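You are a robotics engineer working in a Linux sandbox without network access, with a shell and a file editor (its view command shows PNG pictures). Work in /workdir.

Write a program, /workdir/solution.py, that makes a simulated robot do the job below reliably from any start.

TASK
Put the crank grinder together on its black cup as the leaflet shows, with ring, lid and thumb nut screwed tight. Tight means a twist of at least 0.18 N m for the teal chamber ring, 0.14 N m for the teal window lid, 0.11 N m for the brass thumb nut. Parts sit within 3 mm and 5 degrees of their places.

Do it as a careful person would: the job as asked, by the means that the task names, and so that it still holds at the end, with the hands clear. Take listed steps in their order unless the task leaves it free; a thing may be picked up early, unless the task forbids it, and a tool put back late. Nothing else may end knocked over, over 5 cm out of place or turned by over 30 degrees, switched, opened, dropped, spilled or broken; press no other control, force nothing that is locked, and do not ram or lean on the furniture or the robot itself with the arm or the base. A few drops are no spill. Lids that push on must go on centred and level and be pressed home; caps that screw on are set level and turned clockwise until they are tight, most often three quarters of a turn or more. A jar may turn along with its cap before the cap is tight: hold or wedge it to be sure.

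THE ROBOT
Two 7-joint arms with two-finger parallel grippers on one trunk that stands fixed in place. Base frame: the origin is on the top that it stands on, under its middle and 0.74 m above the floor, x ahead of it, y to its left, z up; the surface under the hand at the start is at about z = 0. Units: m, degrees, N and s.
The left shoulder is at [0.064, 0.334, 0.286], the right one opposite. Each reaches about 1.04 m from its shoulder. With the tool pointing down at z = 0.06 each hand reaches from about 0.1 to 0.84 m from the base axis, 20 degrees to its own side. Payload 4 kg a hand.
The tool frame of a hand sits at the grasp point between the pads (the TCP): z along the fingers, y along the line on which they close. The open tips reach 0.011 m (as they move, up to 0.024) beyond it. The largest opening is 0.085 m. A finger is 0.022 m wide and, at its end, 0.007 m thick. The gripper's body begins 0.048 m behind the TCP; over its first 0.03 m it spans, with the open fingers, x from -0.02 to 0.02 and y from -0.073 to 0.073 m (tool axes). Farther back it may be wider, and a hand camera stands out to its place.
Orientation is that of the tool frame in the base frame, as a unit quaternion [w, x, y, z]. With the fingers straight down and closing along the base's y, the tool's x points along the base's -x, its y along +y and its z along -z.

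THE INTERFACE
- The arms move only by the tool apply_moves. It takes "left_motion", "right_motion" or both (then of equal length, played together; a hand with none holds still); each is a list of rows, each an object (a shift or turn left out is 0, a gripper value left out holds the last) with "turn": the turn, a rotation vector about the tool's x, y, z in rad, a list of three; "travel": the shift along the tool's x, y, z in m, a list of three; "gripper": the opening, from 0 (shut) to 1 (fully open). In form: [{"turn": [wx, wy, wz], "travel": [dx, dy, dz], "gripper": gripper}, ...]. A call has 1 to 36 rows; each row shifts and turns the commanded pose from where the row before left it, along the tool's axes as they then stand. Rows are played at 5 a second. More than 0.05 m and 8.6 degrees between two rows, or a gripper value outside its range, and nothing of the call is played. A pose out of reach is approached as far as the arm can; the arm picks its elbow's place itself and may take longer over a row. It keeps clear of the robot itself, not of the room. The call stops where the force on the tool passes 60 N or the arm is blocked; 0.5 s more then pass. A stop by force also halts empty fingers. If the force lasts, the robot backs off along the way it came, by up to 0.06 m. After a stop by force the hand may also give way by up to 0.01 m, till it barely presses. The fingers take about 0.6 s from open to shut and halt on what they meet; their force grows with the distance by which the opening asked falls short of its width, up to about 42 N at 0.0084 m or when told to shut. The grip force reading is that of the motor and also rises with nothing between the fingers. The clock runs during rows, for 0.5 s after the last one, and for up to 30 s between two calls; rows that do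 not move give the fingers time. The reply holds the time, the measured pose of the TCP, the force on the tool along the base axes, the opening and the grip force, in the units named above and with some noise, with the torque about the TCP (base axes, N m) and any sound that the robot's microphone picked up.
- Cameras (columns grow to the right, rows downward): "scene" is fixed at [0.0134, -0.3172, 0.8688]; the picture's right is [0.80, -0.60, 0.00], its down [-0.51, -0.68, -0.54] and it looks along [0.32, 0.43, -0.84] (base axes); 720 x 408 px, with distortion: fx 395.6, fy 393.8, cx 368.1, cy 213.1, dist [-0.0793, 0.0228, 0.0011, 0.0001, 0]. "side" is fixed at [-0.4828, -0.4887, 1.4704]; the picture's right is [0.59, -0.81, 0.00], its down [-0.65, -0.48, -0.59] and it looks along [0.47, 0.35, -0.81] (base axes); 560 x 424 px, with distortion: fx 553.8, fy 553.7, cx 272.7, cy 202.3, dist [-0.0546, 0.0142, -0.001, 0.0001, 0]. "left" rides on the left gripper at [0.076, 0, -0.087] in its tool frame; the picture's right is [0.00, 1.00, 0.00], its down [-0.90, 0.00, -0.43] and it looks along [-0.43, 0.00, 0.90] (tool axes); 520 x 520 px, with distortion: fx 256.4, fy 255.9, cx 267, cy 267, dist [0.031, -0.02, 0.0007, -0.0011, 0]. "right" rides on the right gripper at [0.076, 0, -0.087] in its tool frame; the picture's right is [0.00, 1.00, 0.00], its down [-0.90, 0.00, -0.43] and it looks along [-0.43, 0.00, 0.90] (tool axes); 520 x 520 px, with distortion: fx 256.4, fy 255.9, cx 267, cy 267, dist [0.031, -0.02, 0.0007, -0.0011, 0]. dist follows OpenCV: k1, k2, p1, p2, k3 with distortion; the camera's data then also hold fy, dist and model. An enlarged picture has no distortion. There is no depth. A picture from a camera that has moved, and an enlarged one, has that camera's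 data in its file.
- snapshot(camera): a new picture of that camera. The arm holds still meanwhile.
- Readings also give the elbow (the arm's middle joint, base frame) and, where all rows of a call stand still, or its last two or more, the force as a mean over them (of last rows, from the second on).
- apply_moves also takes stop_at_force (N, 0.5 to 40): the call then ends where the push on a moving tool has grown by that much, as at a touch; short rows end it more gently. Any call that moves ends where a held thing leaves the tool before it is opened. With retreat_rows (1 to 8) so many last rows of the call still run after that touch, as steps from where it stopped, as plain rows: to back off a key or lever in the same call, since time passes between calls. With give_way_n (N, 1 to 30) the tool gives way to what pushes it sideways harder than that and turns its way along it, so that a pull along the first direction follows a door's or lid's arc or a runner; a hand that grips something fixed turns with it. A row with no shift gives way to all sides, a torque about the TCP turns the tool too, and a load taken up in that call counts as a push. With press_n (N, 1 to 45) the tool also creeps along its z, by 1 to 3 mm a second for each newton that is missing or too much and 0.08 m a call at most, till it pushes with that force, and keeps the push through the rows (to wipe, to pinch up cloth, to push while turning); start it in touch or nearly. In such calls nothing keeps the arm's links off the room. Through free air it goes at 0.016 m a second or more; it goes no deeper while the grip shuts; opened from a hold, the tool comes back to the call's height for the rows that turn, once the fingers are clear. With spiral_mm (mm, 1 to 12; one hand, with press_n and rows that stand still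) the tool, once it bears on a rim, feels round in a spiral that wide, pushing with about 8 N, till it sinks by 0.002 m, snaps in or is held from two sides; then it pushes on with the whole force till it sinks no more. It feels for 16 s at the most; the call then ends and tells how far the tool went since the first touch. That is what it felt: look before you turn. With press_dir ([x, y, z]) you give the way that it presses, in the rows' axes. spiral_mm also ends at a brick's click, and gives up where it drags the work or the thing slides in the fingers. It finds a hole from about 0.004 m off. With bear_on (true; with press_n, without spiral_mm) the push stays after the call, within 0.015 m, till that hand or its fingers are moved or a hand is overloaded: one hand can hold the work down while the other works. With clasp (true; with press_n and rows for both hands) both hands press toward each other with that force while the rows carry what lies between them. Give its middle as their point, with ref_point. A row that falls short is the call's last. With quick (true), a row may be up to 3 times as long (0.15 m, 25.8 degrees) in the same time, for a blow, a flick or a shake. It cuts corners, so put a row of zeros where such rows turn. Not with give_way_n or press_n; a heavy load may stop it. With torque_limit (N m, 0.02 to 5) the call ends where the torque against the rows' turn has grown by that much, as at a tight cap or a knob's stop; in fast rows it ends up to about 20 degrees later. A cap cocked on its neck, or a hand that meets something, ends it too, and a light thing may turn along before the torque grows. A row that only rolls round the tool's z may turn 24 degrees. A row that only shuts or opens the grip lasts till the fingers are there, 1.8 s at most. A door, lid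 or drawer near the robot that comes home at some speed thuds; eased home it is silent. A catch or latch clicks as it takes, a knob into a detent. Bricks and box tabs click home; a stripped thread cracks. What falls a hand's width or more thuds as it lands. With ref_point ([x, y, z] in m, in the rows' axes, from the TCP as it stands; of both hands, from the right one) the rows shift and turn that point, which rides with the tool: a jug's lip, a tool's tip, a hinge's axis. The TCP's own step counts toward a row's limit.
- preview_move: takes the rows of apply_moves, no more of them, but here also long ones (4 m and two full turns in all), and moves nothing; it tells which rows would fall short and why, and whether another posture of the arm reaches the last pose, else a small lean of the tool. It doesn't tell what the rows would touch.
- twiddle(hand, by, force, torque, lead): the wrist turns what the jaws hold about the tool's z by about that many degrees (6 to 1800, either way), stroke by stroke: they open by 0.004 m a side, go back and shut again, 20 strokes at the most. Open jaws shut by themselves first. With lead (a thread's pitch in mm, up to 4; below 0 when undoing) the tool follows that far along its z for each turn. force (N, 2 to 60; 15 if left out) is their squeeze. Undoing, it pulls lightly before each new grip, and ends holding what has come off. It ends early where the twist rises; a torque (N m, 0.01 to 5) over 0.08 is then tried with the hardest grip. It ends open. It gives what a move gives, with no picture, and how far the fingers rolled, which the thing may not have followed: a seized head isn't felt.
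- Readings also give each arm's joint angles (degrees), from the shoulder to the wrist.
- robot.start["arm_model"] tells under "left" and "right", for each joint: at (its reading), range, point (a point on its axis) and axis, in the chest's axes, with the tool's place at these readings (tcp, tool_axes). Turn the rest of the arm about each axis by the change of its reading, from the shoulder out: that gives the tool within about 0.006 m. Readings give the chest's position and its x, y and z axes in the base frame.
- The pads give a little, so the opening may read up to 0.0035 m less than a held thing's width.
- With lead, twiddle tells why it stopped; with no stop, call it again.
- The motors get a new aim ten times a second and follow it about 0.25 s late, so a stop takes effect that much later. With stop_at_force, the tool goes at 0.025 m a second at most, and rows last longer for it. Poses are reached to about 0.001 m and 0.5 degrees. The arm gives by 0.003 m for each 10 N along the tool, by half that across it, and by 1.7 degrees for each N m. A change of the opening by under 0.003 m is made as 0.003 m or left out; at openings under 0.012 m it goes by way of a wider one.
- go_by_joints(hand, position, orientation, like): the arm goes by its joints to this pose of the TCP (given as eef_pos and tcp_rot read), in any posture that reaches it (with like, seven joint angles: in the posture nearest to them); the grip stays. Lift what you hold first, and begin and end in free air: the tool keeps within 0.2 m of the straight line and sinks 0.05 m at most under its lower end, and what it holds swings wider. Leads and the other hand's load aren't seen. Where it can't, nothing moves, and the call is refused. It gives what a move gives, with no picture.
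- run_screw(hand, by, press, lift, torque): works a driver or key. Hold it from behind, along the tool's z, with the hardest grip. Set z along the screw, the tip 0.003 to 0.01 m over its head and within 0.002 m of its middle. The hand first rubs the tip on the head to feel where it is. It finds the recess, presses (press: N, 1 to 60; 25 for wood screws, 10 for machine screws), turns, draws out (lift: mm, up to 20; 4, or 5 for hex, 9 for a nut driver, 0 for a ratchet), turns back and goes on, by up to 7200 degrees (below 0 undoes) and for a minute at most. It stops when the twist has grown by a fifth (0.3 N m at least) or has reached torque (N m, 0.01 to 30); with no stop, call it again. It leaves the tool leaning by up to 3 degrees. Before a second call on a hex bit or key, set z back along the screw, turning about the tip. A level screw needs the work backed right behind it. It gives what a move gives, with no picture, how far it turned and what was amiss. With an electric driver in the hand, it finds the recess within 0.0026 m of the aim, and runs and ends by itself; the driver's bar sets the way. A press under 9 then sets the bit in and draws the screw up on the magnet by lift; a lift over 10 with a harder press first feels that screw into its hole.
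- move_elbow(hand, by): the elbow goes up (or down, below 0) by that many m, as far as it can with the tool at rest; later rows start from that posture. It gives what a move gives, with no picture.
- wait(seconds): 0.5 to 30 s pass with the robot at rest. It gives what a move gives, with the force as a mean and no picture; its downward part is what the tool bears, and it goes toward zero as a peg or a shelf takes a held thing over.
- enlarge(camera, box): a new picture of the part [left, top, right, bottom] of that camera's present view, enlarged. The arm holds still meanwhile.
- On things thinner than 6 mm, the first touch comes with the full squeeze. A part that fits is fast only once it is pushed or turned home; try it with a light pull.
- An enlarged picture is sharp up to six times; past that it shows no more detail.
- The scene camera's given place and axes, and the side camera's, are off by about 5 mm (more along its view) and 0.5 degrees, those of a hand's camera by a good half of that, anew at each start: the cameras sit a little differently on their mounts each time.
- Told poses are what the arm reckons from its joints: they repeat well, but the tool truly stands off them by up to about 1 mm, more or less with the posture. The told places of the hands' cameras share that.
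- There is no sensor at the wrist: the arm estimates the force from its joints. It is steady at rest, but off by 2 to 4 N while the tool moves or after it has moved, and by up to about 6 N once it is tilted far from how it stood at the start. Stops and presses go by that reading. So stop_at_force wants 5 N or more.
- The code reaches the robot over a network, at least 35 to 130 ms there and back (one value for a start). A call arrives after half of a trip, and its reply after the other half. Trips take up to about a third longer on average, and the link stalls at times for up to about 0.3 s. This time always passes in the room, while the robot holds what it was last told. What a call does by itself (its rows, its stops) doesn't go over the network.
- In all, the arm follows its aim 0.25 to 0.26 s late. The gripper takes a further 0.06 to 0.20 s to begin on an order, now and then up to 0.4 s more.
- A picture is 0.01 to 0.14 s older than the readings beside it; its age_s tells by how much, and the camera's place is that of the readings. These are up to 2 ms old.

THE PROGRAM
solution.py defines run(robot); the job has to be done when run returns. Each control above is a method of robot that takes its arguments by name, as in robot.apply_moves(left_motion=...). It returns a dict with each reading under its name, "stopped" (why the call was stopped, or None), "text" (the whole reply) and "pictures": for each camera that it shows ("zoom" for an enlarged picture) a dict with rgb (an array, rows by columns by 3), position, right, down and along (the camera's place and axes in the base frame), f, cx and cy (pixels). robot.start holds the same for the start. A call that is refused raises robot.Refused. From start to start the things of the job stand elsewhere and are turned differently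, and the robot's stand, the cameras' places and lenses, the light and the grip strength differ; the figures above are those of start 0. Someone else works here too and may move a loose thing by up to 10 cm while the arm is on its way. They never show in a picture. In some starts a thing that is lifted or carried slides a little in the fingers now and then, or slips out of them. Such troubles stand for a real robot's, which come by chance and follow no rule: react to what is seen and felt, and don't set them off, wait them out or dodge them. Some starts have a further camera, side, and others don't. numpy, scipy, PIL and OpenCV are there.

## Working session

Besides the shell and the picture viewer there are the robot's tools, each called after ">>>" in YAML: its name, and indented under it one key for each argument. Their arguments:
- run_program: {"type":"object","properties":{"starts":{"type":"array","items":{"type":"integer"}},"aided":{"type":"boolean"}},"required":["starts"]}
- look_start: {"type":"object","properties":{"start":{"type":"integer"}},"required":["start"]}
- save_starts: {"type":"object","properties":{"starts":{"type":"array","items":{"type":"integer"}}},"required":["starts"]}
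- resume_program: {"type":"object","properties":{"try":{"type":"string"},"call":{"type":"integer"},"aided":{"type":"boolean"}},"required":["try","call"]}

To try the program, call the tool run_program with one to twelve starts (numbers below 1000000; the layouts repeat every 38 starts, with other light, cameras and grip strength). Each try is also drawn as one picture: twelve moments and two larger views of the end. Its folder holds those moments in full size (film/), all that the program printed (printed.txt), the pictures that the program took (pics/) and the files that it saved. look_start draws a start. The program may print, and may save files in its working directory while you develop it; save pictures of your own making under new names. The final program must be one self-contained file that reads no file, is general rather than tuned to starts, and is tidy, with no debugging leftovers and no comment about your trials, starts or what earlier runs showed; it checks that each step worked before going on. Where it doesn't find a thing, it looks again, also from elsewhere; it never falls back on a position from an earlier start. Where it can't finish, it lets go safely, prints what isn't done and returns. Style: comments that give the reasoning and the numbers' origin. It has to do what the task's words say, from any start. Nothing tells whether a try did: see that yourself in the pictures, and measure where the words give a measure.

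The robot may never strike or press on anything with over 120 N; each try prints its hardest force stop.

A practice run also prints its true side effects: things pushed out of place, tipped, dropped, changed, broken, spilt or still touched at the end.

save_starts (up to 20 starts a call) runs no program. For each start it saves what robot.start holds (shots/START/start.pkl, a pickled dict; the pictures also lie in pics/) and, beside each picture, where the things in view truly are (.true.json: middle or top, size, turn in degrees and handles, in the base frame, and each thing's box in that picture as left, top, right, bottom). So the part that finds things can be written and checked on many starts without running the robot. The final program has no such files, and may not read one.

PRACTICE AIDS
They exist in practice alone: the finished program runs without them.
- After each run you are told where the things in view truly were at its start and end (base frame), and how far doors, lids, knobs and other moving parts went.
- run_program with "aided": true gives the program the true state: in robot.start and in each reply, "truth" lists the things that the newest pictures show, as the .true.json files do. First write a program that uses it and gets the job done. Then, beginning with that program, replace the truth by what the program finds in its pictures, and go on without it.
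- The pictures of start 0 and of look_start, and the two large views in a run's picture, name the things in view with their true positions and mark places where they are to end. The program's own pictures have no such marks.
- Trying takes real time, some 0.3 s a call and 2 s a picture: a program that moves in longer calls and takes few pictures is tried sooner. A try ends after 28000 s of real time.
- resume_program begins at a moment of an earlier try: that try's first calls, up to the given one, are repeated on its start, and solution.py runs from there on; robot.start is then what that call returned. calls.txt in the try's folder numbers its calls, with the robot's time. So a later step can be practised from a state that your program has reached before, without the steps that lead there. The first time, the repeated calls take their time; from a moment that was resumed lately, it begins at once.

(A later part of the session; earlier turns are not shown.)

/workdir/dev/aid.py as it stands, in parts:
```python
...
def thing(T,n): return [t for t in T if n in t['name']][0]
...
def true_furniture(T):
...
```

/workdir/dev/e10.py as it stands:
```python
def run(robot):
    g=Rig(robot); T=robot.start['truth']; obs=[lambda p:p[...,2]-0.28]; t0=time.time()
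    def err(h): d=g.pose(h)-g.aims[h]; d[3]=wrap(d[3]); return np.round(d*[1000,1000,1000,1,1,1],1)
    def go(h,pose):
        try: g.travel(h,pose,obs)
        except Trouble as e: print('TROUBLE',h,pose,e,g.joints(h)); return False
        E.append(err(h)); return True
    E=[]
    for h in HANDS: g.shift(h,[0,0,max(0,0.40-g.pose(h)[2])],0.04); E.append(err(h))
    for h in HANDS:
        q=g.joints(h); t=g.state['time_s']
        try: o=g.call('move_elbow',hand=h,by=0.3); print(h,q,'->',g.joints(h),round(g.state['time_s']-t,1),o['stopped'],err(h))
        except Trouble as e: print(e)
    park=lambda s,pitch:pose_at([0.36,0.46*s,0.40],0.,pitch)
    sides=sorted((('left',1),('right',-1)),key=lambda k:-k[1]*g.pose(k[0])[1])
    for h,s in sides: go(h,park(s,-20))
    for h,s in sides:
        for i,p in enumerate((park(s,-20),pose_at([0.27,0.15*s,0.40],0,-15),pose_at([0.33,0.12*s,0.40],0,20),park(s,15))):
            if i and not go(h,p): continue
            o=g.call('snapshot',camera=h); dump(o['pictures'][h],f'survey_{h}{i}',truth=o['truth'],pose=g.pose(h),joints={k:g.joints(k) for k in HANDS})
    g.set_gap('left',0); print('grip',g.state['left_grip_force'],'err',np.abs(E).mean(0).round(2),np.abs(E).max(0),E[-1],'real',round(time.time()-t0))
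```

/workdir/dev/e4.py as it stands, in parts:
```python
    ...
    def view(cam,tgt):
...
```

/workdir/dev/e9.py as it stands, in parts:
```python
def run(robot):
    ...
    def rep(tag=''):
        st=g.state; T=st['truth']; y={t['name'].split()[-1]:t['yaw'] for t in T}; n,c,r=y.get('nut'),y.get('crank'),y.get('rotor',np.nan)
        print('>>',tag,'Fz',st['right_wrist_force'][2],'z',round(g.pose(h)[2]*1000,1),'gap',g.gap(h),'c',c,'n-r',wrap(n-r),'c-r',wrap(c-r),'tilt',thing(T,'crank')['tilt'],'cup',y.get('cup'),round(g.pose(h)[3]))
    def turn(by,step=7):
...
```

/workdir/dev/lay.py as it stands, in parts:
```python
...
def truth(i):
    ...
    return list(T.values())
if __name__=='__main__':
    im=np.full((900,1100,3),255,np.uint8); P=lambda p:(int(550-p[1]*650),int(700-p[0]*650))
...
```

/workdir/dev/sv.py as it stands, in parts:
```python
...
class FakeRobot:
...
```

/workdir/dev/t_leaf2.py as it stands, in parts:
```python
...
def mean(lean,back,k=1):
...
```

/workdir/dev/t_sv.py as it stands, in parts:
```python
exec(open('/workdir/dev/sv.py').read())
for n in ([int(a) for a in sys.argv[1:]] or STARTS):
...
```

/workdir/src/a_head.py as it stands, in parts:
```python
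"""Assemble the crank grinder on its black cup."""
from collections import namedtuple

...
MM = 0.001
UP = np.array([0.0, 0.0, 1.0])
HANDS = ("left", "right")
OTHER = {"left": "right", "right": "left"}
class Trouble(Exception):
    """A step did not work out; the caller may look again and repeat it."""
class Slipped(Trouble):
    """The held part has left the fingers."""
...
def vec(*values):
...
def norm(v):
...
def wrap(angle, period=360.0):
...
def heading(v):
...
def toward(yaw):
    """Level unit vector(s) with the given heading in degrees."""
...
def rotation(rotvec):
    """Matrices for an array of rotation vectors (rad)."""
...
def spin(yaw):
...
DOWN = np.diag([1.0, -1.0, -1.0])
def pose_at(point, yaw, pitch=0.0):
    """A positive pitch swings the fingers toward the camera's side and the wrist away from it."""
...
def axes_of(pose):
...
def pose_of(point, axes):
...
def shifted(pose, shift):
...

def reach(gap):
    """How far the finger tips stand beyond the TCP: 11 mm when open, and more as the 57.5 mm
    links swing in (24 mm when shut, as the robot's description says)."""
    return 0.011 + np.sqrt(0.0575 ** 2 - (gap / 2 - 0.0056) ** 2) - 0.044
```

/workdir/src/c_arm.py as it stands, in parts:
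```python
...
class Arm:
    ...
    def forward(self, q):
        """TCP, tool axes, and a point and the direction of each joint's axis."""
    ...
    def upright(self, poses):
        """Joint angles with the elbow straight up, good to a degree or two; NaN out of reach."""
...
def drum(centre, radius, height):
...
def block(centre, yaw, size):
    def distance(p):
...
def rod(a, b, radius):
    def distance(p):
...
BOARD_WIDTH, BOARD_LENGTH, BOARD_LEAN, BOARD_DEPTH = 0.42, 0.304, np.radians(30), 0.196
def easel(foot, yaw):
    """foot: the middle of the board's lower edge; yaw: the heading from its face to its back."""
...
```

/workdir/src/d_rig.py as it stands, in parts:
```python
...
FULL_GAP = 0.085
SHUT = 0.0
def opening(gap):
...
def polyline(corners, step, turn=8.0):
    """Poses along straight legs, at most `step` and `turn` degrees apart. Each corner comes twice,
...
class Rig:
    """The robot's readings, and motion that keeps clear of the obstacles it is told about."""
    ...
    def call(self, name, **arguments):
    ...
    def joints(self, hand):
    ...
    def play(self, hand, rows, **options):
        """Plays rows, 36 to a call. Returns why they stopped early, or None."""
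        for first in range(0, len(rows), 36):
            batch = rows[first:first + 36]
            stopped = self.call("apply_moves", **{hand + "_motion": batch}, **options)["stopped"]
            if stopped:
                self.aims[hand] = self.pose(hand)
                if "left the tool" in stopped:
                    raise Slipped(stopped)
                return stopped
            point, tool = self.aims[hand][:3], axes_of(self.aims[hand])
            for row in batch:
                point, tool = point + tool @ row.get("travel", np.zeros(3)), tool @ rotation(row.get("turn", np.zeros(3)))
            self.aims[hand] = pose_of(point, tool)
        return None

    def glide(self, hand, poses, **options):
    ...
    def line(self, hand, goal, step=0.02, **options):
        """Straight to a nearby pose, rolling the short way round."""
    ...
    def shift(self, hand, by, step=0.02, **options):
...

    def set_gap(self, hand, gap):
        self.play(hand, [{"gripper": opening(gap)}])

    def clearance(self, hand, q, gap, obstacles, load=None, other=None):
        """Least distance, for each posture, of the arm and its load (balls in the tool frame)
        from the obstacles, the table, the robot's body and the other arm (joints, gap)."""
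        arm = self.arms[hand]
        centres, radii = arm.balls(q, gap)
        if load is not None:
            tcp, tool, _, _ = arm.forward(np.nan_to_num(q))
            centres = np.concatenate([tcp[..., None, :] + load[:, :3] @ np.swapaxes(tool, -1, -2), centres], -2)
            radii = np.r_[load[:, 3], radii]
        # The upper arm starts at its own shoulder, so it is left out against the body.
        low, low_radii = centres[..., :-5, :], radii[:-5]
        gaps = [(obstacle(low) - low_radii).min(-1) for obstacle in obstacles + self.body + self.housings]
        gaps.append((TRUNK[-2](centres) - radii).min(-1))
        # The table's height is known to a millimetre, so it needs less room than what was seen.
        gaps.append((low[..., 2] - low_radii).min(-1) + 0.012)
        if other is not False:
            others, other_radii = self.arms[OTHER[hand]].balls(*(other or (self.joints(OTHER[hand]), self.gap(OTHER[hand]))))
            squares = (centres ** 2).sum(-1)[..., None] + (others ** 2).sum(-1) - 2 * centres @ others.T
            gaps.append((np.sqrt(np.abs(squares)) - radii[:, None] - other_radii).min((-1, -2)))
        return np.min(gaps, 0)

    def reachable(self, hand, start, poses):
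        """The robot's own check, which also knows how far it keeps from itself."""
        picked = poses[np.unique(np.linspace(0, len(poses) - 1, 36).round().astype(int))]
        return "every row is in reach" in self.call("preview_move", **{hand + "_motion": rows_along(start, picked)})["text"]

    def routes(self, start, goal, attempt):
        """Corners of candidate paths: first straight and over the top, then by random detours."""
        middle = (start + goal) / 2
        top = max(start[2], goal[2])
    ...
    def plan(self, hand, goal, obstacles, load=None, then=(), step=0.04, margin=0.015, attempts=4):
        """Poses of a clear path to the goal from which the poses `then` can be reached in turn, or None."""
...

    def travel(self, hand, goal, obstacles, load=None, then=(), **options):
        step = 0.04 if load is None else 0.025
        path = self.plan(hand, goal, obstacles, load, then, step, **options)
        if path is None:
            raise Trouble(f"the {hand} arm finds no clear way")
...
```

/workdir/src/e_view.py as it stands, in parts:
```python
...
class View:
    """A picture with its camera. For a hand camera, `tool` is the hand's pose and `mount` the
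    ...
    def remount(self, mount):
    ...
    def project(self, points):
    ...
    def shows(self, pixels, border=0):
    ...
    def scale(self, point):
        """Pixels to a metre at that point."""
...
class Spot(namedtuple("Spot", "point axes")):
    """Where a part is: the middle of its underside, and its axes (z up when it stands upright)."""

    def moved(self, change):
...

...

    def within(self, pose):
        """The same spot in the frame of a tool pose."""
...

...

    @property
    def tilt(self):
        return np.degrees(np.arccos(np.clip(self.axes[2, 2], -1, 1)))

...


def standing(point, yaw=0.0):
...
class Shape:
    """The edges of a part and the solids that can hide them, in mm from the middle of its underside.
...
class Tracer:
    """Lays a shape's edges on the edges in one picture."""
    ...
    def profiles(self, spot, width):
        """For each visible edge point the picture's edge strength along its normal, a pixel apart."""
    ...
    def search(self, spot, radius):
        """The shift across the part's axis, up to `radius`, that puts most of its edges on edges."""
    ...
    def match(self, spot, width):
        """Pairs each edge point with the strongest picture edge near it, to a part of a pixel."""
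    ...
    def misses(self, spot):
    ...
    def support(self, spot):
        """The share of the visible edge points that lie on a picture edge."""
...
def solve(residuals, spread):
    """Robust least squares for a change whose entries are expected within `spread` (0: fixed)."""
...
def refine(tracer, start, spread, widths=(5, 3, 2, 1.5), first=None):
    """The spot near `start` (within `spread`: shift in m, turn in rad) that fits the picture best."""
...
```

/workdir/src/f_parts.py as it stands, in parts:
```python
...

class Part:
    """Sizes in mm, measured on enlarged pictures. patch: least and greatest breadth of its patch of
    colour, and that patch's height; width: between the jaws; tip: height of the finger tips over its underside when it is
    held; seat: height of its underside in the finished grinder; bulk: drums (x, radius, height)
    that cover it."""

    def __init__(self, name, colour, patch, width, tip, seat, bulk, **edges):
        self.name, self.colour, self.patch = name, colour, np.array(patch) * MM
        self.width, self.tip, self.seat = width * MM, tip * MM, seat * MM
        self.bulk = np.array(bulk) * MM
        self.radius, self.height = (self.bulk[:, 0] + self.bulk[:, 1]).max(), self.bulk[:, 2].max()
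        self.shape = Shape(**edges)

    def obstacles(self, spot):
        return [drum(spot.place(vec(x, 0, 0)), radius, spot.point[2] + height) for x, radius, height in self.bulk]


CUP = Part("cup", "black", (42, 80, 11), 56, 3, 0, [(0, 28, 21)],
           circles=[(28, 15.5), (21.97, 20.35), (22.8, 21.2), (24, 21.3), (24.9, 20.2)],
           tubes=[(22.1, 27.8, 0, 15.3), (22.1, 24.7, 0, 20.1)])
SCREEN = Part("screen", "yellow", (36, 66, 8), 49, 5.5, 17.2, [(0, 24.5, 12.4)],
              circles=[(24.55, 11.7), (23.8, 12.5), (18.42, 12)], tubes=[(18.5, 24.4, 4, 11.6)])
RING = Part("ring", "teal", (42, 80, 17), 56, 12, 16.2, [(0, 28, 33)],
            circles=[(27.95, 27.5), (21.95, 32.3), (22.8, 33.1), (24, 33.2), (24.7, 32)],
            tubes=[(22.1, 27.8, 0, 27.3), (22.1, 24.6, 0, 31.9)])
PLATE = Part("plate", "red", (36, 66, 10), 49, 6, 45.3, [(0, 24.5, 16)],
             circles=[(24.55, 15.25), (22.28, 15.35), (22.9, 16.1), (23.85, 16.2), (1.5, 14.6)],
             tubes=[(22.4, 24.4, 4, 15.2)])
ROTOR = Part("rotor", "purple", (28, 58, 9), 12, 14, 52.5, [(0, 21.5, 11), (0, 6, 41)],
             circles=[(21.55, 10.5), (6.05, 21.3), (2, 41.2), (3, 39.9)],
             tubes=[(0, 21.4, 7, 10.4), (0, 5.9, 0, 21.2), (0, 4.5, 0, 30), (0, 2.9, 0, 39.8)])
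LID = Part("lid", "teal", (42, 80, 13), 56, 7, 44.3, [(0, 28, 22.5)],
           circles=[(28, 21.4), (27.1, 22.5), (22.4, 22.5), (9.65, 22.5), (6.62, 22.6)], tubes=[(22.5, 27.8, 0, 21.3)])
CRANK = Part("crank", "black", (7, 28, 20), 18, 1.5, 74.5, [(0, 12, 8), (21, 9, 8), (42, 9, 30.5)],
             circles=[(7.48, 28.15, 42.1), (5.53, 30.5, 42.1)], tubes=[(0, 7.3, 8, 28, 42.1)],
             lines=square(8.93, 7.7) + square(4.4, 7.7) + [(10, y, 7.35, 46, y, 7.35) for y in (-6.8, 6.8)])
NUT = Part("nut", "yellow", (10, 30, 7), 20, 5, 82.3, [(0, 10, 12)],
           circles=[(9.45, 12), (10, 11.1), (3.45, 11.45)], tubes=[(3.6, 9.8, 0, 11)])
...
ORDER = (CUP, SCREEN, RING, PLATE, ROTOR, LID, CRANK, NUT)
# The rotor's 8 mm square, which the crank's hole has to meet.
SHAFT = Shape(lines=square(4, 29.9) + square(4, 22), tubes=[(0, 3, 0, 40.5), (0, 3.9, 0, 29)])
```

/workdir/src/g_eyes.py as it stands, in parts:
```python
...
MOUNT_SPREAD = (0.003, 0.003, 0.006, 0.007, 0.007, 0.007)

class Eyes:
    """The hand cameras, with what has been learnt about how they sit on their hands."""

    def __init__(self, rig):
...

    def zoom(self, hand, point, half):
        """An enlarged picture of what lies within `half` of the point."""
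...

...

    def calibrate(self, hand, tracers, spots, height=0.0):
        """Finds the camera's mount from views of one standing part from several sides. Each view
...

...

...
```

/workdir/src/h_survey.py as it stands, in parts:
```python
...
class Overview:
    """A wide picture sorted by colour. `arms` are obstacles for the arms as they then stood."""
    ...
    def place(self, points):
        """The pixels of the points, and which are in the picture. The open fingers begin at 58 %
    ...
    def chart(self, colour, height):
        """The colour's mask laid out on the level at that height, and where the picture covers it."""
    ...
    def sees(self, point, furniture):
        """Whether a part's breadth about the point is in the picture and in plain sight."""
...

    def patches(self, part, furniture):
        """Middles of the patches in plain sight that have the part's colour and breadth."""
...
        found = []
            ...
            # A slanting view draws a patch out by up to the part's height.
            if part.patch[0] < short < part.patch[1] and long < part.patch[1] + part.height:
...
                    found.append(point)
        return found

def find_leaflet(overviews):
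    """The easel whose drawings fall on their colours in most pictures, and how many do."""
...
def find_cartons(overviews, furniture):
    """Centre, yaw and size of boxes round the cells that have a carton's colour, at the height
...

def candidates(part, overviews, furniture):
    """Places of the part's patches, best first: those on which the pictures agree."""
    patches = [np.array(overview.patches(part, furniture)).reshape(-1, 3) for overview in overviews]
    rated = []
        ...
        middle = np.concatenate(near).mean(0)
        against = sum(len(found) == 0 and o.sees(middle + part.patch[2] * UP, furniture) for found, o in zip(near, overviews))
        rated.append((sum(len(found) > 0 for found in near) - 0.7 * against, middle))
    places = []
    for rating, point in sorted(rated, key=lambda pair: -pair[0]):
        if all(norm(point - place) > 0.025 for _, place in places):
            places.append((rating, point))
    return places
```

```bash
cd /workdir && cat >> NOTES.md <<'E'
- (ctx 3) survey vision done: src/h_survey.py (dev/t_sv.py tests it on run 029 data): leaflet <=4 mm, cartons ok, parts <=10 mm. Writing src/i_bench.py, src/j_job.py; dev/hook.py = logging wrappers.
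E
python3 - <<'E'
p='src/a_head.py'; s=open(p).read()
s=s.replace('''def reach(gap):''','''def backed(pose, distance):
    """The pose drawn back along its fingers."""
    return shifted(pose, -distance * axes_of(pose)[:, 2])


def turned(pose, pivot, angle):
    """The pose swung about the upright through the pivot."""
    turn = spin(angle)
    return np.r_[pivot + turn @ (pose[:3] - pivot), pose[3] + angle, turn[:2, :2] @ pose[4:]]


def reach(gap):''')
s+='''

def grip_pose(point, yaw, pitch, width, inset):
    """The pose whose pads, `width` apart, have the point `inset` behind their tips."""
    return backed(pose_at(point, yaw, pitch), reach(width) - inset)
'''
open(p,'w').write(s)

p='src/f_parts.py'; s=open(p).read()
i=s.index('class Part:'); j=s.index('CUP = Part')
s=s[:i]+'''class Part:
    """Sizes in mm, measured on enlarged pictures. patch: least and greatest breadth of its patch of
    colour, and that patch's height; width: between the jaws; tip: height of the finger tips over
    its underside when it is held; seat: height of its underside in the finished grinder; bulk:
    drums (x, radius, height) that cover it; thread: its length and pitch."""

    def __init__(self, name, colour, patch, width, tip, seat, bulk, thread=(0, 0), **edges):
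        self.name, self.colour, self.patch = name, colour, np.array(patch) * MM
        self.width, self.tip, self.seat = width * MM, tip * MM, seat * MM
        self.bulk, (self.thread, self.pitch) = np.array(bulk) * MM, np.array(thread) * MM
        self.radius, self.height = (self.bulk[:, 0] + self.bulk[:, 1]).max(), self.bulk[:, 2].max()
        self.shape = Shape(**edges)

    def obstacles(self, spot):
        return [drum(spot.place(vec(x, 0, 0)), radius, spot.point[2] + height) for x, radius, height in self.bulk]

    def balls(self, spot):
        """Balls of 10 mm radius round the part's underside, which is what could strike something."""
        rim = [vec(x, 0, 0.01) + (radius - 0.01) * toward(np.arange(0, 360, 45.0)) for x, radius, _ in self.bulk]
        return np.insert(spot.place(np.concatenate(rim)), 3, 0.01, axis=1)


'''+s[j:]
s=s.replace('16.2, [(0, 28, 33)],','16.2, [(0, 28, 33)], thread=(3.4, 1.5),').replace('44.3, [(0, 28, 22.5)],','44.3, [(0, 28, 22.5)], thread=(3, 1.5),').replace('82.3, [(0, 10, 12)],','82.3, [(0, 10, 12)], thread=(5.8, 1),')
s=s.replace("# The rotor's 8 mm square","# The crank's knob: its distance from the shaft and its thickness.\nCRANK_ARM, KNOB_WIDTH = 0.0421, 0.015\n# The rotor's 8 mm square")
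open(p,'w').write(s)

p='src/e_view.py'; s=open(p).read()
s=s.replace('''    @property
    def tilt(self):''','''    def variants(self, heights=(0,), turns=((0, 0, 0),)):
        """The spot raised by each of the heights and turned by each rotation vector (degrees)."""
        return [self.moved(np.r_[height * UP, np.radians(turn)]) for height in heights for turn in turns]

    def level(self, point, yaw):
        """For a spot in the tool frame: the tool pose that carries it upright to the point."""
        axis = DOWN @ self.axes[:, 2]
        hinge = np.cross(axis, UP)
        lean = hinge * np.arctan2(norm(hinge), axis[2]) / max(norm(hinge), 1e-12)
        return turned(np.r_[point - rotation(lean) @ DOWN @ self.point, 0.0, np.degrees(lean[:2])], point, yaw)

    @property
    def tilt(self):''')
open(p,'w').write(s)

p='src/g_eyes.py'; s=open(p).read()
i=s.index('    def zoom('); j=s.index('    def calibrate(')
s=s[:i]+'''    def zoom(self, hand, points, margin):
        """An enlarged picture of the points, with a margin (m) round them."""
        first = self.first[hand]
        seen = Spot(points.mean(0), np.eye(3)).within(self.rig.pose(hand)).carried(first.tool)
        pixels = first.project(seen.place(points - points.mean(0)))
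        middle = (pixels.min(0) + pixels.max(0)) / 2
        if not first.shows(middle):
            raise Trouble("the place is out of the camera's view")
        # Enlarging more than six times shows no more detail.
        size = max(np.ptp(pixels, axis=0).max() / 2 + margin * first.scale(seen.point), first.size[0] / 12)
        box = np.clip(np.r_[middle - size, middle + size], 0, np.tile(first.size, 2))
        picture = self.rig.call("enlarge", camera=hand, box=[int(v) for v in box])["pictures"]["zoom"]
        return View(picture, self.rig.pose(hand), self.mounts.get(hand))

    def fit(self, hand, part, guesses, radius, spread):
        """Takes a picture and finds the part within `radius` of one of the guessed spots."""
        points = np.concatenate([guess.place(part.shape.points[::5]) for guess in guesses])
        return find(Tracer(self.zoom(hand, points, radius + 0.003), part.shape, self.rig.gap(hand)), guesses, radius, spread)

'''+s[j:]
i=s.index('    def calibrate(')
s=s[:i]+'''    def calibrate(self, hand, fits):
        """Finds the camera's mount from fits of one round part that stands on the table, seen from
        several sides. Each view may be off by 0.15 mm of its own, as the arm's readings are."""
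        spots, _, tracers = zip(*fits)
        middle = standing(np.mean([spot.point for spot in spots], 0) * LEVEL)

        def arrange(x):
            for tracer in tracers:
                tracer.view.remount(x[:6])
            return [standing(middle.point + np.r_[x[6:8], 0] + own) for own in x[8:].reshape(-1, 3)]

        spread = MOUNT_SPREAD + (0.005, 0.005) + (0.00015,) * 3 * len(tracers)
        for width in (2, 2, 1.5):
            for tracer, spot in zip(tracers, spots):
                tracer.match(spot, width)
            x = solve(lambda x: np.concatenate([t.weights * t.misses(spot) for t, spot in zip(tracers, arrange(x))]), spread)
            spots = arrange(x)
        if min(tracer.support(spot) for tracer, spot in zip(tracers, spots)) < SEEN:
            raise Trouble("the views of the part disagree")
        self.mounts[hand] = x[:6]
        self.first[hand].remount(x[:6])


def find(tracer, guesses, radius, spread):
    found = sorted((tracer.search(guess, radius) for guess in guesses), key=lambda pair: -pair[1])
    spots = [refine(tracer, spot, spread) for spot, _ in found[:3]]
    return max((Fit(spot, tracer.support(spot), tracer) for spot in spots), key=lambda fit: fit.support)
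'''
s=s.replace('''

class Eyes:''','''# A part's outline laid on the part has 80 % and more of its points on edges, elsewhere 60 % at most.
SEEN = 0.66
Fit = namedtuple("Fit", "spot support tracer")


class Eyes:''')
open(p,'w').write(s)

p='src/a_head.py'; s=open(p).read()
s=s.replace('HANDS = ("left", "right")','LEVEL = np.array([1.0, 1.0, 0.0])\nHANDS = ("left", "right")\nSIDE = {"left": 1.0, "right": -1.0}')
open(p,'w').write(s)

p='src/h_survey.py'; s=open(p).read()
s=s.replace('''    def patches(self, part, furniture):
        """Middles of the patches in plain sight that have the part's colour and breadth."""
        mask = cv2.morphologyEx(self.chart(part.colour, part.patch[2])[0].astype(np.uint8), cv2.MORPH_CLOSE, np.ones((3, 3)))''',
'''    def patches(self, part, furniture, floor=0.0):
        """Middles of the patches in plain sight that have the colour and breadth of the part, for
        a part that stands at the height `floor`."""
        height = floor + part.patch[2]
        mask = cv2.morphologyEx(self.chart(part.colour, height)[0].astype(np.uint8), cv2.MORPH_CLOSE, np.ones((3, 3)))''')
s=s.replace('''long < part.patch[1] + part.height:
                if self.sees(point + part.patch[2] * UP, furniture):
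                    found.append(point)
        return found''','''long < part.patch[1] + floor + part.height:
                if self.sees(point + height * UP, furniture):
                    found.append(point)
        return np.array(found).reshape(-1, 3)''')
s=s.replace('def candidates(part, overviews, furniture):','def candidates(part, overviews, furniture, floor=0.0):')
s=s.replace('[np.array(overview.patches(part, furniture)).reshape(-1, 3) for overview in overviews]','[overview.patches(part, furniture, floor) for overview in overviews]')
s=s.replace('o.sees(middle + part.patch[2] * UP, furniture)','o.sees(middle + (floor + part.patch[2]) * UP, furniture)')
s=s.replace('''    for rating, point in sorted(rated, key=lambda pair: -pair[0]):
        if all(norm(point - place) > 0.025 for _, place in places):
            places.append((rating, point))''','''    for _, point in sorted(rated, key=lambda pair: -pair[0]):
        if all(norm(point - place) > 0.025 for place in places):
            places.append(point)''')
open(p,'w').write(s)

p='src/d_rig.py'; s=open(p).read()
s=s.replace('''            self.aims[hand] = pose_of(point, tool)
''','''            # Pressing leaves the tool 6 mm short at most; more than that means a row was out of reach.
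            self.aims[hand] = pose_of(point, tool) if norm(point - self.pose(hand)[:3]) < 0.008 else self.pose(hand)
''')
s=s.replace('''    def set_gap(self, hand, gap):
        self.play(hand, [{"gripper": opening(gap)}])
''','''    def set_gap(self, hand, gap):
        self.play(hand, [{"gripper": opening(gap)}])

    def miss(self, hand):
        """By how much the tool is off the place commanded."""
        return self.pose(hand)[:3] - self.aims[hand][:3]

    def relax(self, hand):
        """Takes the push off the tool without moving it."""
        self.shift(hand, self.miss(hand)[2] * UP)

    def limbs(self, looking=None):
        """Obstacles for the arms as they stand, without the hand whose camera is looking."""
        rods = []
        for hand, arm in self.arms.items():
            tcp, _, points, _ = arm.forward(self.joints(hand))
            rods += [rod(arm.shoulder, points[3], 0.05), rod(points[3], points[5], 0.045)]
            rods += [rod(points[5], tcp, 0.06)] * (hand != looking)
        return rods

    def rate(self, hand, poses, gap, obstacles, load=None):
        """A mark up to 15 for each row of poses (row, pose, 6): 10 for 20 mm of room, 5 for 30
        degrees to the joint limits; minus infinity where the arm cannot go."""
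        arm = self.arms[hand]
        q = arm.upright(poses)
        slack, marks = arm.slack(q).min(-1), np.full(len(poses), -np.inf)
        able = np.flatnonzero(slack > 3)
        if len(able):
            room = self.clearance(hand, q[able], gap, obstacles, load, other=False).min(-1)
            marks[able] = np.where(room > 0.002, 500 * np.minimum(room, 0.02) + np.minimum(slack[able], 30) / 6, -np.inf)
        return marks
''')
i=s.index('    def travel(')
s=s[:i]+'''    def travel(self, hand, goal, obstacles, load=None, then=()):
        """Goes to the goal by a clear path, gently with a load. Returns whether there was one."""
        path = self.plan(hand, goal, obstacles, load, then, 0.04 if load is None else 0.025)
        if path is not None:
            stopped = self.glide(hand, path)
            if stopped or norm(self.pose(hand)[:3] - goal[:3]) > 0.005:
                raise Trouble(f"the {hand} arm fell short ({stopped})")
        return path is not None

    def straighten(self, hand):
        """Rows let the elbow wander sideways; this puts it back on top, as `upright` expects.
        For a hand high in free air."""
        like, (x, y, z, w) = self.arms[hand].upright(self.aims[hand]), Rotation.from_matrix(axes_of(self.aims[hand])).as_quat()
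        if abs(self.joints(hand)[2]) > 25:
            try:
                self.call("go_by_joints", hand=hand, position=self.aims[hand][:3].tolist(), orientation=[w, x, y, z], like=like.tolist())
            except Trouble:
                self.call("move_elbow", hand=hand, by=0.3)
'''
open(p,'w').write(s)
E
cat > src/i_bench.py <<'E'


# ---------------------------------------------------------------- keeping track of the table

# An idle hand waits high up at its own side, with its camera on the middle of the table.
PARK = {hand: pose_at(vec(0.3, 0.46 * side, 0.4), 70 * side, -15) for hand, side in SIDE.items()}
# Lookouts for the left hand (x, y, yaw, pitch), mirrored for the right. Together the first four
# see all that the arms can reach; the others see behind the arms' feet, the trunk and the cartons.
LOOKOUTS = (((0.36, 0.46, 0, -20), (0.27, 0.15, 0, -15), (0.33, 0.12, 0, 20), (0.36, 0.46, 0, 15)),
            ((0.2, 0.62, 60, -15), (0.5, 0.3, 0, 0), (0.42, 0.0, -30, -5), (0.1, 0.1, -90, 0)))
CAMERA = vec(0.076, 0, -0.087)
# Finger tips and carried parts pass at this height: just over the tallest loose part (41 mm).
OVERHEAD = 0.048


def leeway(part, rise=0.001, tilt=0.0):
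    """How far a fit may stray from its guess: shifts in m, turns in rad. Only the crank has a yaw."""
    return 0.002, 0.002, rise, tilt, tilt, 0.05 * (part is CRANK)


class Bench:
    """What stands where, and the looking that keeps this up to date."""

    def __init__(self, robot):
        self.rig = Rig(robot)
        self.eyes = Eyes(self.rig)
        # Until the furniture is found, all space up to the leaflet's top counts as taken.
        self.furniture = [lambda p: p[..., 2] - BOARD_LENGTH * np.cos(BOARD_LEAN) - 0.01]
        self.spots = {}    # part: where it was last seen
        self.built = []    # the parts of the stack, from the cup up
        self.held = {}     # hand: the part in it, and its spot in the tool frame

    @property
    def site(self):
        return self.spots[CUP].point * LEVEL

    @property
    def marker(self):
        """The topmost broad part of the stack, by which the stack is seen."""
        return [part for part in self.built if part not in (CRANK, NUT)][-1]

    def obstacles(self, parts):
        return self.furniture + [thing for part in parts for thing in part.obstacles(self.spots[part])]

    def others(self, *but):
        return [part for part in self.spots if part not in but]

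    def load(self, hand):
        return self.held[hand][0].balls(self.held[hand][1]) if hand in self.held else None

    def record(self, part, spot):
        """Notes where a part is; a part of the stack takes the whole stack with it."""
        if part in self.built:
            for other in self.built:
                old = self.spots[other]
                self.spots[other] = Spot(np.r_[spot.point[:2], old.point[2]], old.axes)
        self.spots[part] = spot

    def parked(self, hand):
        return norm(self.rig.pose(hand)[:3] - PARK[hand][:3]) < 0.01

    def park(self, hand):
        if not self.parked(hand):
            if not self.rig.travel(hand, PARK[hand], self.obstacles(self.spots)):
                raise Trouble(f"the {hand} arm finds no way out")
            self.rig.straighten(hand)

    def sight(self, poses, point, but=None):
        """A penalty for poses from which furniture, the robot or the stack would hide the point."""
        cameras = poses[:, :3] + axes_of(poses) @ CAMERA
        lines = point + np.linspace(0.15, 1, 8)[:, None, None] * (cameras - point)
        things = self.obstacles([part for part in self.built if part is not but]) + self.rig.body
        return 300 * np.minimum(np.min([thing(lines).min(0) for thing in things], 0) - 0.025, 0)

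    def go(self, hands, poses, gap, parts, bonus=0.0, alone=True):
        """Of rows of poses (row, pose, 6), picks the best that one of the hands can go through
        clear of the parts, and brings that hand to the row's first pose. Returns hand and row."""
        obstacles = self.obstacles(parts)
        marks = np.array([self.rig.rate(hand, poses, gap, obstacles, self.load(hand)) - self.parked(hand) for hand in hands]) + bonus
        for _ in range(6):
            which, row = np.unravel_index(marks.argmax(), marks.shape)
            if marks[which, row] == -np.inf:
                break
            hand, load = hands[which], self.load(hands[which])
            if alone:
                self.park(OTHER[hand])
            # A load passes over the loose parts; it need not keep its distance from them too.
            way = self.obstacles(self.spots if load is None else self.built)
            if self.rig.travel(hand, poses[row, 0], way, load, list(poses[row, 1:])):
                return hand, row
            marks[which, norm(wrap(poses[:, 0, 3:] - poses[row, 0, 3:])) < 22] = -np.inf
        raise Trouble("no arm finds a clear way there")

    def look_at(self, point, distance, hands=HANDS, but=None):
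        """Points a hand's fingers at the point from about that distance."""
        choices = np.array([(yaw, pitch, more) for yaw in range(0, 360, 20) for pitch in (0, -25, 25) for more in (0, 0.08)], float)
        poses = np.array([backed(pose_at(point, yaw, pitch), distance + more) for yaw, pitch, more in choices])
        bonus = self.sight(poses, point, but) - np.abs(choices[:, 1]) / 10 - 30 * choices[:, 2]
        return self.go(hands, poses[:, None], FULL_GAP, self.spots, bonus)[0]

    def overview(self, hand):
        picture = self.rig.call("snapshot", camera=hand)["pictures"][hand]
        return Overview(View(picture, self.rig.pose(hand), self.eyes.mounts.get(hand)), self.rig.limbs(hand))

    def survey(self, lookouts):
        """Overviews from those of the lookouts that the arms can get to."""
        overviews = []
        for hand in sorted(HANDS, key=self.parked):
            self.park(OTHER[hand])
            for x, y, yaw, pitch in lookouts:
                if self.rig.travel(hand, pose_at(vec(x, y * SIDE[hand], 0.4), yaw * SIDE[hand], pitch), self.furniture):
                    overviews.append(self.overview(hand))
        return overviews

    def explore(self):
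        """Finds the furniture, calibrates the hand cameras and finds the eight parts."""
        overviews = [Overview(View(self.rig.robot.start["pictures"]["scene"]), self.rig.limbs())]
        for hand in HANDS:
            self.rig.shift(hand, max(0.315 - self.rig.pose(hand)[2], 0) * UP, 0.03)
        # The hand that is farther out on its own side leaves first, so that their ways don't cross.
        for hand in sorted(HANDS, key=lambda hand: -SIDE[hand] * self.rig.pose(hand)[1]):
            self.park(hand)
        for lookouts in LOOKOUTS:
            overviews += self.survey(lookouts)
            foot, yaw, matches = find_leaflet(overviews)
            if matches > 16:
                break
        else:
            raise Trouble("the leaflet was not found")
        self.furniture = [easel(foot - 0.004 * toward(yaw), yaw)]
        self.furniture += [block(*box) for box in find_cartons(overviews, self.furniture + self.rig.body)]
        for hand in sorted(HANDS, key=self.parked):
            if hand not in self.eyes.mounts:
                self.calibrate(hand, overviews)
        for part in ORDER:
            self.locate(part, overviews)

    def calibrate(self, hand, overviews):
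        """Views a broad round part from both sides, from straight above and from higher up."""
        stations = ((-100, 0.075, 0), (0, 0.07, 0.07), (0, 0.135, 0), (100, 0.075, 0))
        choices = []
        for part in (CUP, RING, LID, PLATE):
            for point in candidates(part, overviews, self.furniture + self.rig.body)[:2 if part.colour == "teal" else 1]:
                yaws = heading(point - self.rig.arms[hand].shoulder) + vec(0, -30, 30, -60, 60)
                poses = np.array([[pose_at(point + height * UP - back * toward(yaw + turn), yaw + turn)
                                   for turn, height, back in stations] for yaw in yaws])
                marks = self.rig.rate(hand, poses, FULL_GAP, self.furniture) - 0.1 * np.arange(len(yaws))
                # The camera serves best where it was calibrated: in front of the robot.
                choices.append((marks.max() - 20 * norm(point - vec(0.3, 0, 0)), part, point, poses[marks.argmax()]))
        for _, part, point, poses in sorted(choices, key=lambda choice: -choice[0]):
            try:
                fits = []
                for pose in poses:
                    self.go([hand], pose[None, None], FULL_GAP, [])
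                    guesses = standing(point).variants(np.arange(-0.014, 0.0141, 0.002))
                    fits.append(self.eyes.fit(hand, part, guesses, 0.01 if fits else 0.018, leeway(part, 0.003)))
                    if fits[-1].support < SEEN:
                        raise Trouble(f"this is not the {part.name}")
                    point = fits[-1].spot.point * LEVEL
                return self.eyes.calibrate(hand, fits)
            except Trouble as trouble:
                print(f"Calibrating on the {part.name} failed: {trouble}.")
        raise Trouble(f"the {hand} camera could not be calibrated")

    def inspect(self, part, point):
        """Looks closely at a patch of the part's colour; True if it is the part."""
        floor = self.spots[part].point[2] if part in self.built else 0.0
        point = point + floor * UP
        hand = self.look_at(point + part.patch[2] * UP, 0.1, but=part)
        # The crank's patch is its knob, and its arm may point any way from there.
        guesses = [standing(point - CRANK_ARM * toward(yaw), yaw) for yaw in np.arange(0, 360, 6.0)] if part is CRANK else [standing(point)]
        fit = self.eyes.fit(hand, part, guesses, 0.012 if part in (CRANK, NUT) else 0.018, leeway(part))
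        if fit.support >= SEEN - 0.2 * (part is LID and CRANK in self.built):
            self.record(part, standing(np.r_[fit.spot.point[:2], floor], fit.spot.yaw))
            return True
        return False

    def searches(self, near):
        """Ever wider sets of overviews: round a place, then of the whole table, then from elsewhere."""
        if near is not None:
            try:
                yield [self.overview(self.look_at(near * LEVEL + 0.12 * UP, 0.18))]
            except Trouble:
                pass
        for lookouts in LOOKOUTS:
            yield self.survey(lookouts)

    def locate(self, part, overviews=None, near=None):
        """Finds a part, or the stack by its marker, trying the patches nearest to `near` first."""
        floor = self.spots[part].point[2] if part in self.built else 0.0
        if part not in self.built:
            self.spots.pop(part, None)
        taken = self.others(*self.built) if part in self.built else self.others()
        for overviews in chain([overviews] if overviews else [], self.searches(near)):
            places = [point for point in candidates(part, overviews, self.furniture + self.rig.body, floor)
                      if all(norm((point - self.spots[other].point)[:2]) > 0.025 for other in taken)]
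            for point in sorted(places[:4], key=lambda point: near is not None and norm((point - near)[:2]) > 0.15):
                try:
                    if self.inspect(part, point):
                        return
                except Trouble as trouble:
                    print(f"A look for the {part.name} failed: {trouble}.")
        raise Trouble(f"the {part.name} was not found")

    def refresh(self):
        """Finds those loose parts anew whose place the parked hands' cameras show empty."""
        for hand in HANDS:
            self.park(hand)
        overviews = [self.overview(hand) for hand in HANDS]
        hiding = self.obstacles(self.built) + self.rig.body
        for part in self.others(*self.built):
            point = self.spots[part].place(vec(CRANK_ARM * (part is CRANK), 0, 0))
            seeing = [overview for overview in overviews if overview.sees(point + part.patch[2] * UP, hiding)]
            if seeing and not any((norm(overview.patches(part, hiding) - point) < 0.015).any() for overview in seeing):
                self.locate(part, overviews, point)
E
sed -i 's/^from collections import namedtuple/from collections import namedtuple\nfrom itertools import chain/; /least_squares/d' src/a_head.py
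cat > src/j_job.py <<'E'


# ---------------------------------------------------------------- the job

# Where the grinder may be built: between the arms and before the leaflet, so on the table.
SITES = np.stack(np.meshgrid(np.arange(0.14, 0.47, 0.02), np.arange(-0.2, 0.21, 0.02), [0.0]), -1).reshape(-1, 3)
# The wrist rolls 175 degrees to either side of having its camera away from the shoulder.
HALF_STROKE = 140.0
# The arm gives 1 mm for 1.8 N, so a pose 4 mm too low presses with about 7 N.
PRESS = 0.004
# A push that means a touch; the reading wanders by up to 4 N while the arm moves.
TOUCH = 6.0


class Job(Bench):
    """Picking, placing and screwing."""

    def bearing(self, hand):
        return heading(self.site - self.rig.arms[hand].shoulder)

    # ------------------------------------------------------------ picking and setting down

    def grasp(self, part, spot, yaw, pitch):
        """The pads meet the part 6 mm behind their tips; leaning, their corner stays off the table."""
        lean = np.radians(pitch)
        height = max(part.tip + 0.006, 0.0015 + 0.006 * np.cos(lean) + 0.011 * abs(np.sin(lean)))
        return grip_pose(spot.place(height * UP), yaw, pitch, part.width, 0.006)

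    def grasps(self, part, spot):
        """Yaw and pitch of each way to take the part, its poses above and at the part, and a bonus."""
        yaws = spot.yaw + (vec(0, 180) if part is CRANK else np.arange(0, 360, 10.0))
        ways = np.array([(yaw, pitch) for yaw in yaws for pitch in (0, -12, 12, -24, 24, -36, 36)])
        rise = OVERHEAD + 0.008 - part.tip
        poses = np.array([[shifted(pose, rise * UP), pose] for pose in (self.grasp(part, spot, *way) for way in ways)])
        return ways, poses, self.sight(poses[:, 0], spot.point, part) - 7 * (ways[:, 1] != 0) - np.abs(ways[:, 1]) / 8

    def pick(self, part):
        """Takes a loose part and lifts it over the others. Returns the hand."""
        rig, gap = self.rig, part.width + 0.018
        for _ in range(5):
            if part not in self.spots:
                self.locate(part)
            spot = self.spots[part]
            ways, poses, bonus = self.grasps(part, spot)
            hand, row = self.go(HANDS, poses, gap, self.others(part), bonus)
            fit = self.eyes.fit(hand, part, [spot], 0.008, leeway(part))
            if fit.support < SEEN:
                self.locate(part, near=spot.point)
                continue
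            seen = self.spots[part] = standing(np.r_[fit.spot.point[:2], spot.point[2]], fit.spot.yaw)
            goal = self.grasp(part, seen, ways[row, 0] + wrap(seen.yaw - spot.yaw), ways[row, 1])
            rig.set_gap(hand, gap)
            rig.line(hand, np.r_[goal[:2], rig.aims[hand][2], goal[3:]])
            if not rig.line(hand, shifted(goal, -rig.miss(hand) * LEVEL), 0.005, stop_at_force=2 * TOUCH):
                rig.set_gap(hand, SHUT)
                if self.grips(hand, part.width):
                    self.held[hand] = part, self.spots.pop(part).within(rig.pose(hand))
                    rig.shift(hand, OVERHEAD * UP, 0.012)
                    return hand
                rig.set_gap(hand, gap)
            self.rise(hand)
        raise Trouble(f"the {part.name} could not be picked up")

    def grips(self, hand, width):
        """The pads give by up to 3.5 mm."""
        return -0.0035 < self.rig.gap(hand) - width < 0.0025

    def rise(self, hand):
        """Straight up until the finger tips are over everything near them, and fully open."""
        point = self.rig.aims[hand][:3]
        tops = [spot.point[2] + part.height for part, spot in self.spots.items() if norm((spot.point - point)[:2]) < 0.09]
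        self.rig.shift(hand, max(max(tops + [OVERHEAD]) + 0.012 + reach(self.rig.gap(hand)) - point[2], 0) * UP, 0.015)
        self.rig.set_gap(hand, FULL_GAP)

    def carried(self, hand):
        return self.held[hand][1].carried(self.rig.pose(hand))

    def regard(self, hand):
        """Measures how the part sits in the fingers. It can only slide along the pads and turn
        about the line between them."""
        part, guess = self.held[hand][0], self.carried(hand)
        if self.rig.gap(hand) < part.width - 0.005:
            raise Slipped(f"the {part.name} is not in the fingers")
        closing = axes_of(self.rig.pose(hand))[:, 1]
        for scope in (1, 3):
            guesses = guess.variants(0.003 * np.arange(-scope, scope + 1), np.arange(-12 * scope, 12 * scope + 1, 3.0)[:, None] * closing)
            fit = self.eyes.fit(hand, part, guesses, 0.003 * scope, leeway(part, 0.002, 0.05))
            if fit.support >= SEEN:
                self.held[hand] = part, fit.spot.within(self.rig.pose(hand))
                return fit.spot
        raise Trouble(f"the {part.name} can't be made out in the fingers")

    def lower(self, hand, point):
        """Lowers the held part toward the point, 2 mm past it at most, until it touches. Returns
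        how far above the point it came to rest."""
        rig = self.rig
        goal = self.held[hand][1].level(point - 0.002 * UP, rig.aims[hand][3])
        goal = shifted(goal, -rig.miss(hand) * LEVEL)
        height = np.inf
        # A stop counts once a second push gets no farther: the force reading can stop a move by itself.
        while rig.line(hand, goal, 0.0015, stop_at_force=TOUCH) and rig.pose(hand)[2] < height - 0.001:
            height = rig.pose(hand)[2]
            if self.carried(hand).point[2] < point[2] + 0.001:
                break
        return self.carried(hand).point[2] - point[2]

    def release(self, hand):
        part, spot = self.held[hand][0], self.carried(hand)
        self.rig.set_gap(hand, part.width + 0.014)
        del self.held[hand]
        self.record(part, standing(spot.point, spot.yaw if part is CRANK else 0.0))

    def set_down(self, hand, points, bonus):
        """Stands the held part on the best of the points."""
        part, _ = self.held[hand]
        self.regard(hand)
        yaws = np.arange(0, 360, 30.0)
        poses = np.array([[self.held[hand][1].level(point + height * UP, yaw) for height in (OVERHEAD, 0.004)]
                          for point in points for yaw in yaws])
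        row = self.go([hand], poses, part.width + 0.014, self.spots, np.repeat(bonus, len(yaws)))[1]
        self.regard(hand)
        point = points[row // len(yaws)]
        self.rig.line(hand, self.held[hand][1].level(point + 0.012 * UP, self.rig.aims[hand][3]), 0.01)
        self.lower(hand, point)
        self.release(hand)
        self.spots[part] = standing(self.spots[part].point * LEVEL, self.spots[part].yaw)
        self.rise(hand)

    def room(self, points, parts):
        """Distance of points on the table from the furniture and these parts."""
        return np.min([thing(points + 0.005 * UP) for thing in self.obstacles(parts) + self.rig.body], 0)

    def put_aside(self, hand):
        """Stands the held part in a free place that both arms reach upright."""
        room = self.room(SITES, self.spots)
        if self.built:
            room = np.minimum(room, norm(SITES - self.site) - 0.06)
        marks = 150 * np.minimum(room, 0.08) - 20 * norm(SITES - vec(0.3, 0, 0))
        best = np.argsort(-marks)[:25]
        self.set_down(hand, SITES[best], marks[best])

    # ------------------------------------------------------------ the site

    def holds(self, part, site):
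        """Ways for one hand to hold the stack from the side while the other turns the part: the
        holder's poses short of and at its grip, and each holder's bonus.

        The cup turns on the table long before a thread is tight, and the jaws are too bulky to
        take it there, so for ring and lid the stack is lifted. Tipped by 80 degrees the hand clears
        the table with its pads 60 mm up. For the nut it is the crank's knob that has to be held."""
        rig = self.rig
        pitch, heights, out, width = (85, [0.0945], CRANK_ARM, KNOB_WIDTH) if part is NUT else (80, [0.06, 0.075, 0.09, 0.11], 0, CUP.width)
        ways = np.array([(yaw, height) for yaw in np.arange(0, 360, 10.0) for height in heights])
        grips = np.array([grip_pose(site + height * UP - out * toward(yaw), yaw, pitch, width, 0.01) for yaw, height in ways])
        tops = np.array([[pose_at(site + 0.125 * UP, yaw + turn) for turn in range(-45, 46, 15)] for yaw, _ in ways])
        bonus = []
        for holder in HANDS:
            turner = OTHER[holder]
            # The two forearms and upper arms have to pass each other too.
            (a, a_radii), (b, b_radii) = (rig.arms[hand].balls(rig.arms[hand].upright(poses), FULL_GAP)
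                                          for hand, poses in ((holder, grips), (turner, tops[:, 3])))
            apart = (norm(a[:, -12:, None] - b[:, None, -12:]) - a_radii[-12:, None] - b_radii[-12:]).min((1, 2))
            marks = np.repeat(rig.rate(turner, tops[::len(heights)], 0.07, self.furniture), len(heights))
            bonus.append(np.where(apart > 0.03, marks + 30 * np.minimum(apart, 0.15) - 100 * (ways[:, 1] - heights[0]), -np.inf))
        return np.array([[backed(grip, 0.06), grip] for grip in grips]), np.array(bonus)

    def rate_site(self, site):
        """The least of the marks for the work that is done there, 15 at best."""
        marks = []
        loose = self.obstacles(self.others(CUP))
        for hand in HANDS:
            yaws = heading(site - self.rig.arms[hand].shoulder) + np.linspace(-HALF_STROKE, HALF_STROKE, 15)
            poses = np.array([[pose_at(site + height * UP, yaw) for yaw in yaws for height in (0.045, 0.14)]])
            marks.append(self.rig.rate(hand, poses, 0.07, loose)[0])
        for part, obstacles in ((RING, loose), (NUT, self.furniture)):
            poses, bonus = self.holds(part, site)
            marks.append((np.array([self.rig.rate(hand, poses, FULL_GAP, obstacles) for hand in HANDS]) + bonus).max() - 19.5)
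        return min(marks) - 150 * max(0.065 - self.room(site, self.others(CUP)), 0)

    def choose_site(self):
        """Leaves the cup where it is if there is room to work; else takes it to where there is."""
        site, best = self.site, self.rate_site(self.site) + 1
        order = 20 * norm(SITES - vec(0.3, 0, 0)) - 150 * np.minimum(self.room(SITES, self.others(CUP)), 0.075)
        for other in SITES[np.argsort(order)[:40]]:
            if best > 12.5:
                break
            site, best = max((site, best), (other, self.rate_site(other)), key=lambda pair: pair[1])
        if best == -np.inf:
            raise Trouble("there is no place where both arms can work")
        return site

    def place_cup(self):
        if CUP not in self.spots:
            self.locate(CUP)
        site = self.choose_site()
        if norm(site - self.site) > 0:
            self.set_down(self.pick(CUP), site[None], [0.0])
        self.built = [CUP]

    # ------------------------------------------------------------ putting a part on

    def see_stack(self, hand):
        """Measures where the stack stands, by its marker, which the crank may partly hide."""
        fit = self.eyes.fit(hand, self.marker, [self.spots[self.marker]], 0.008, leeway(self.marker))
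        if fit.support < SEEN - 0.2 * (CRANK in self.built):
            raise Trouble("the stack is not where it was")
        self.record(self.marker, standing(np.r_[fit.spot.point[:2], self.spots[self.marker].point[2]]))
        return fit

    def shaft_yaw(self, fit):
        """The turn of the rotor's square, from the picture in which the stack was measured."""
        tracer, yaws = Tracer(fit.tracer.view, SHAFT), np.arange(0, 90, 1.0)
        scores = [np.sqrt(np.minimum(tracer.profiles(standing(self.spots[ROTOR].point, yaw), 1)[3], 0.15)).mean() for yaw in yaws]
        return yaws[np.argmax(scores)]

    def deliveries(self, hand):
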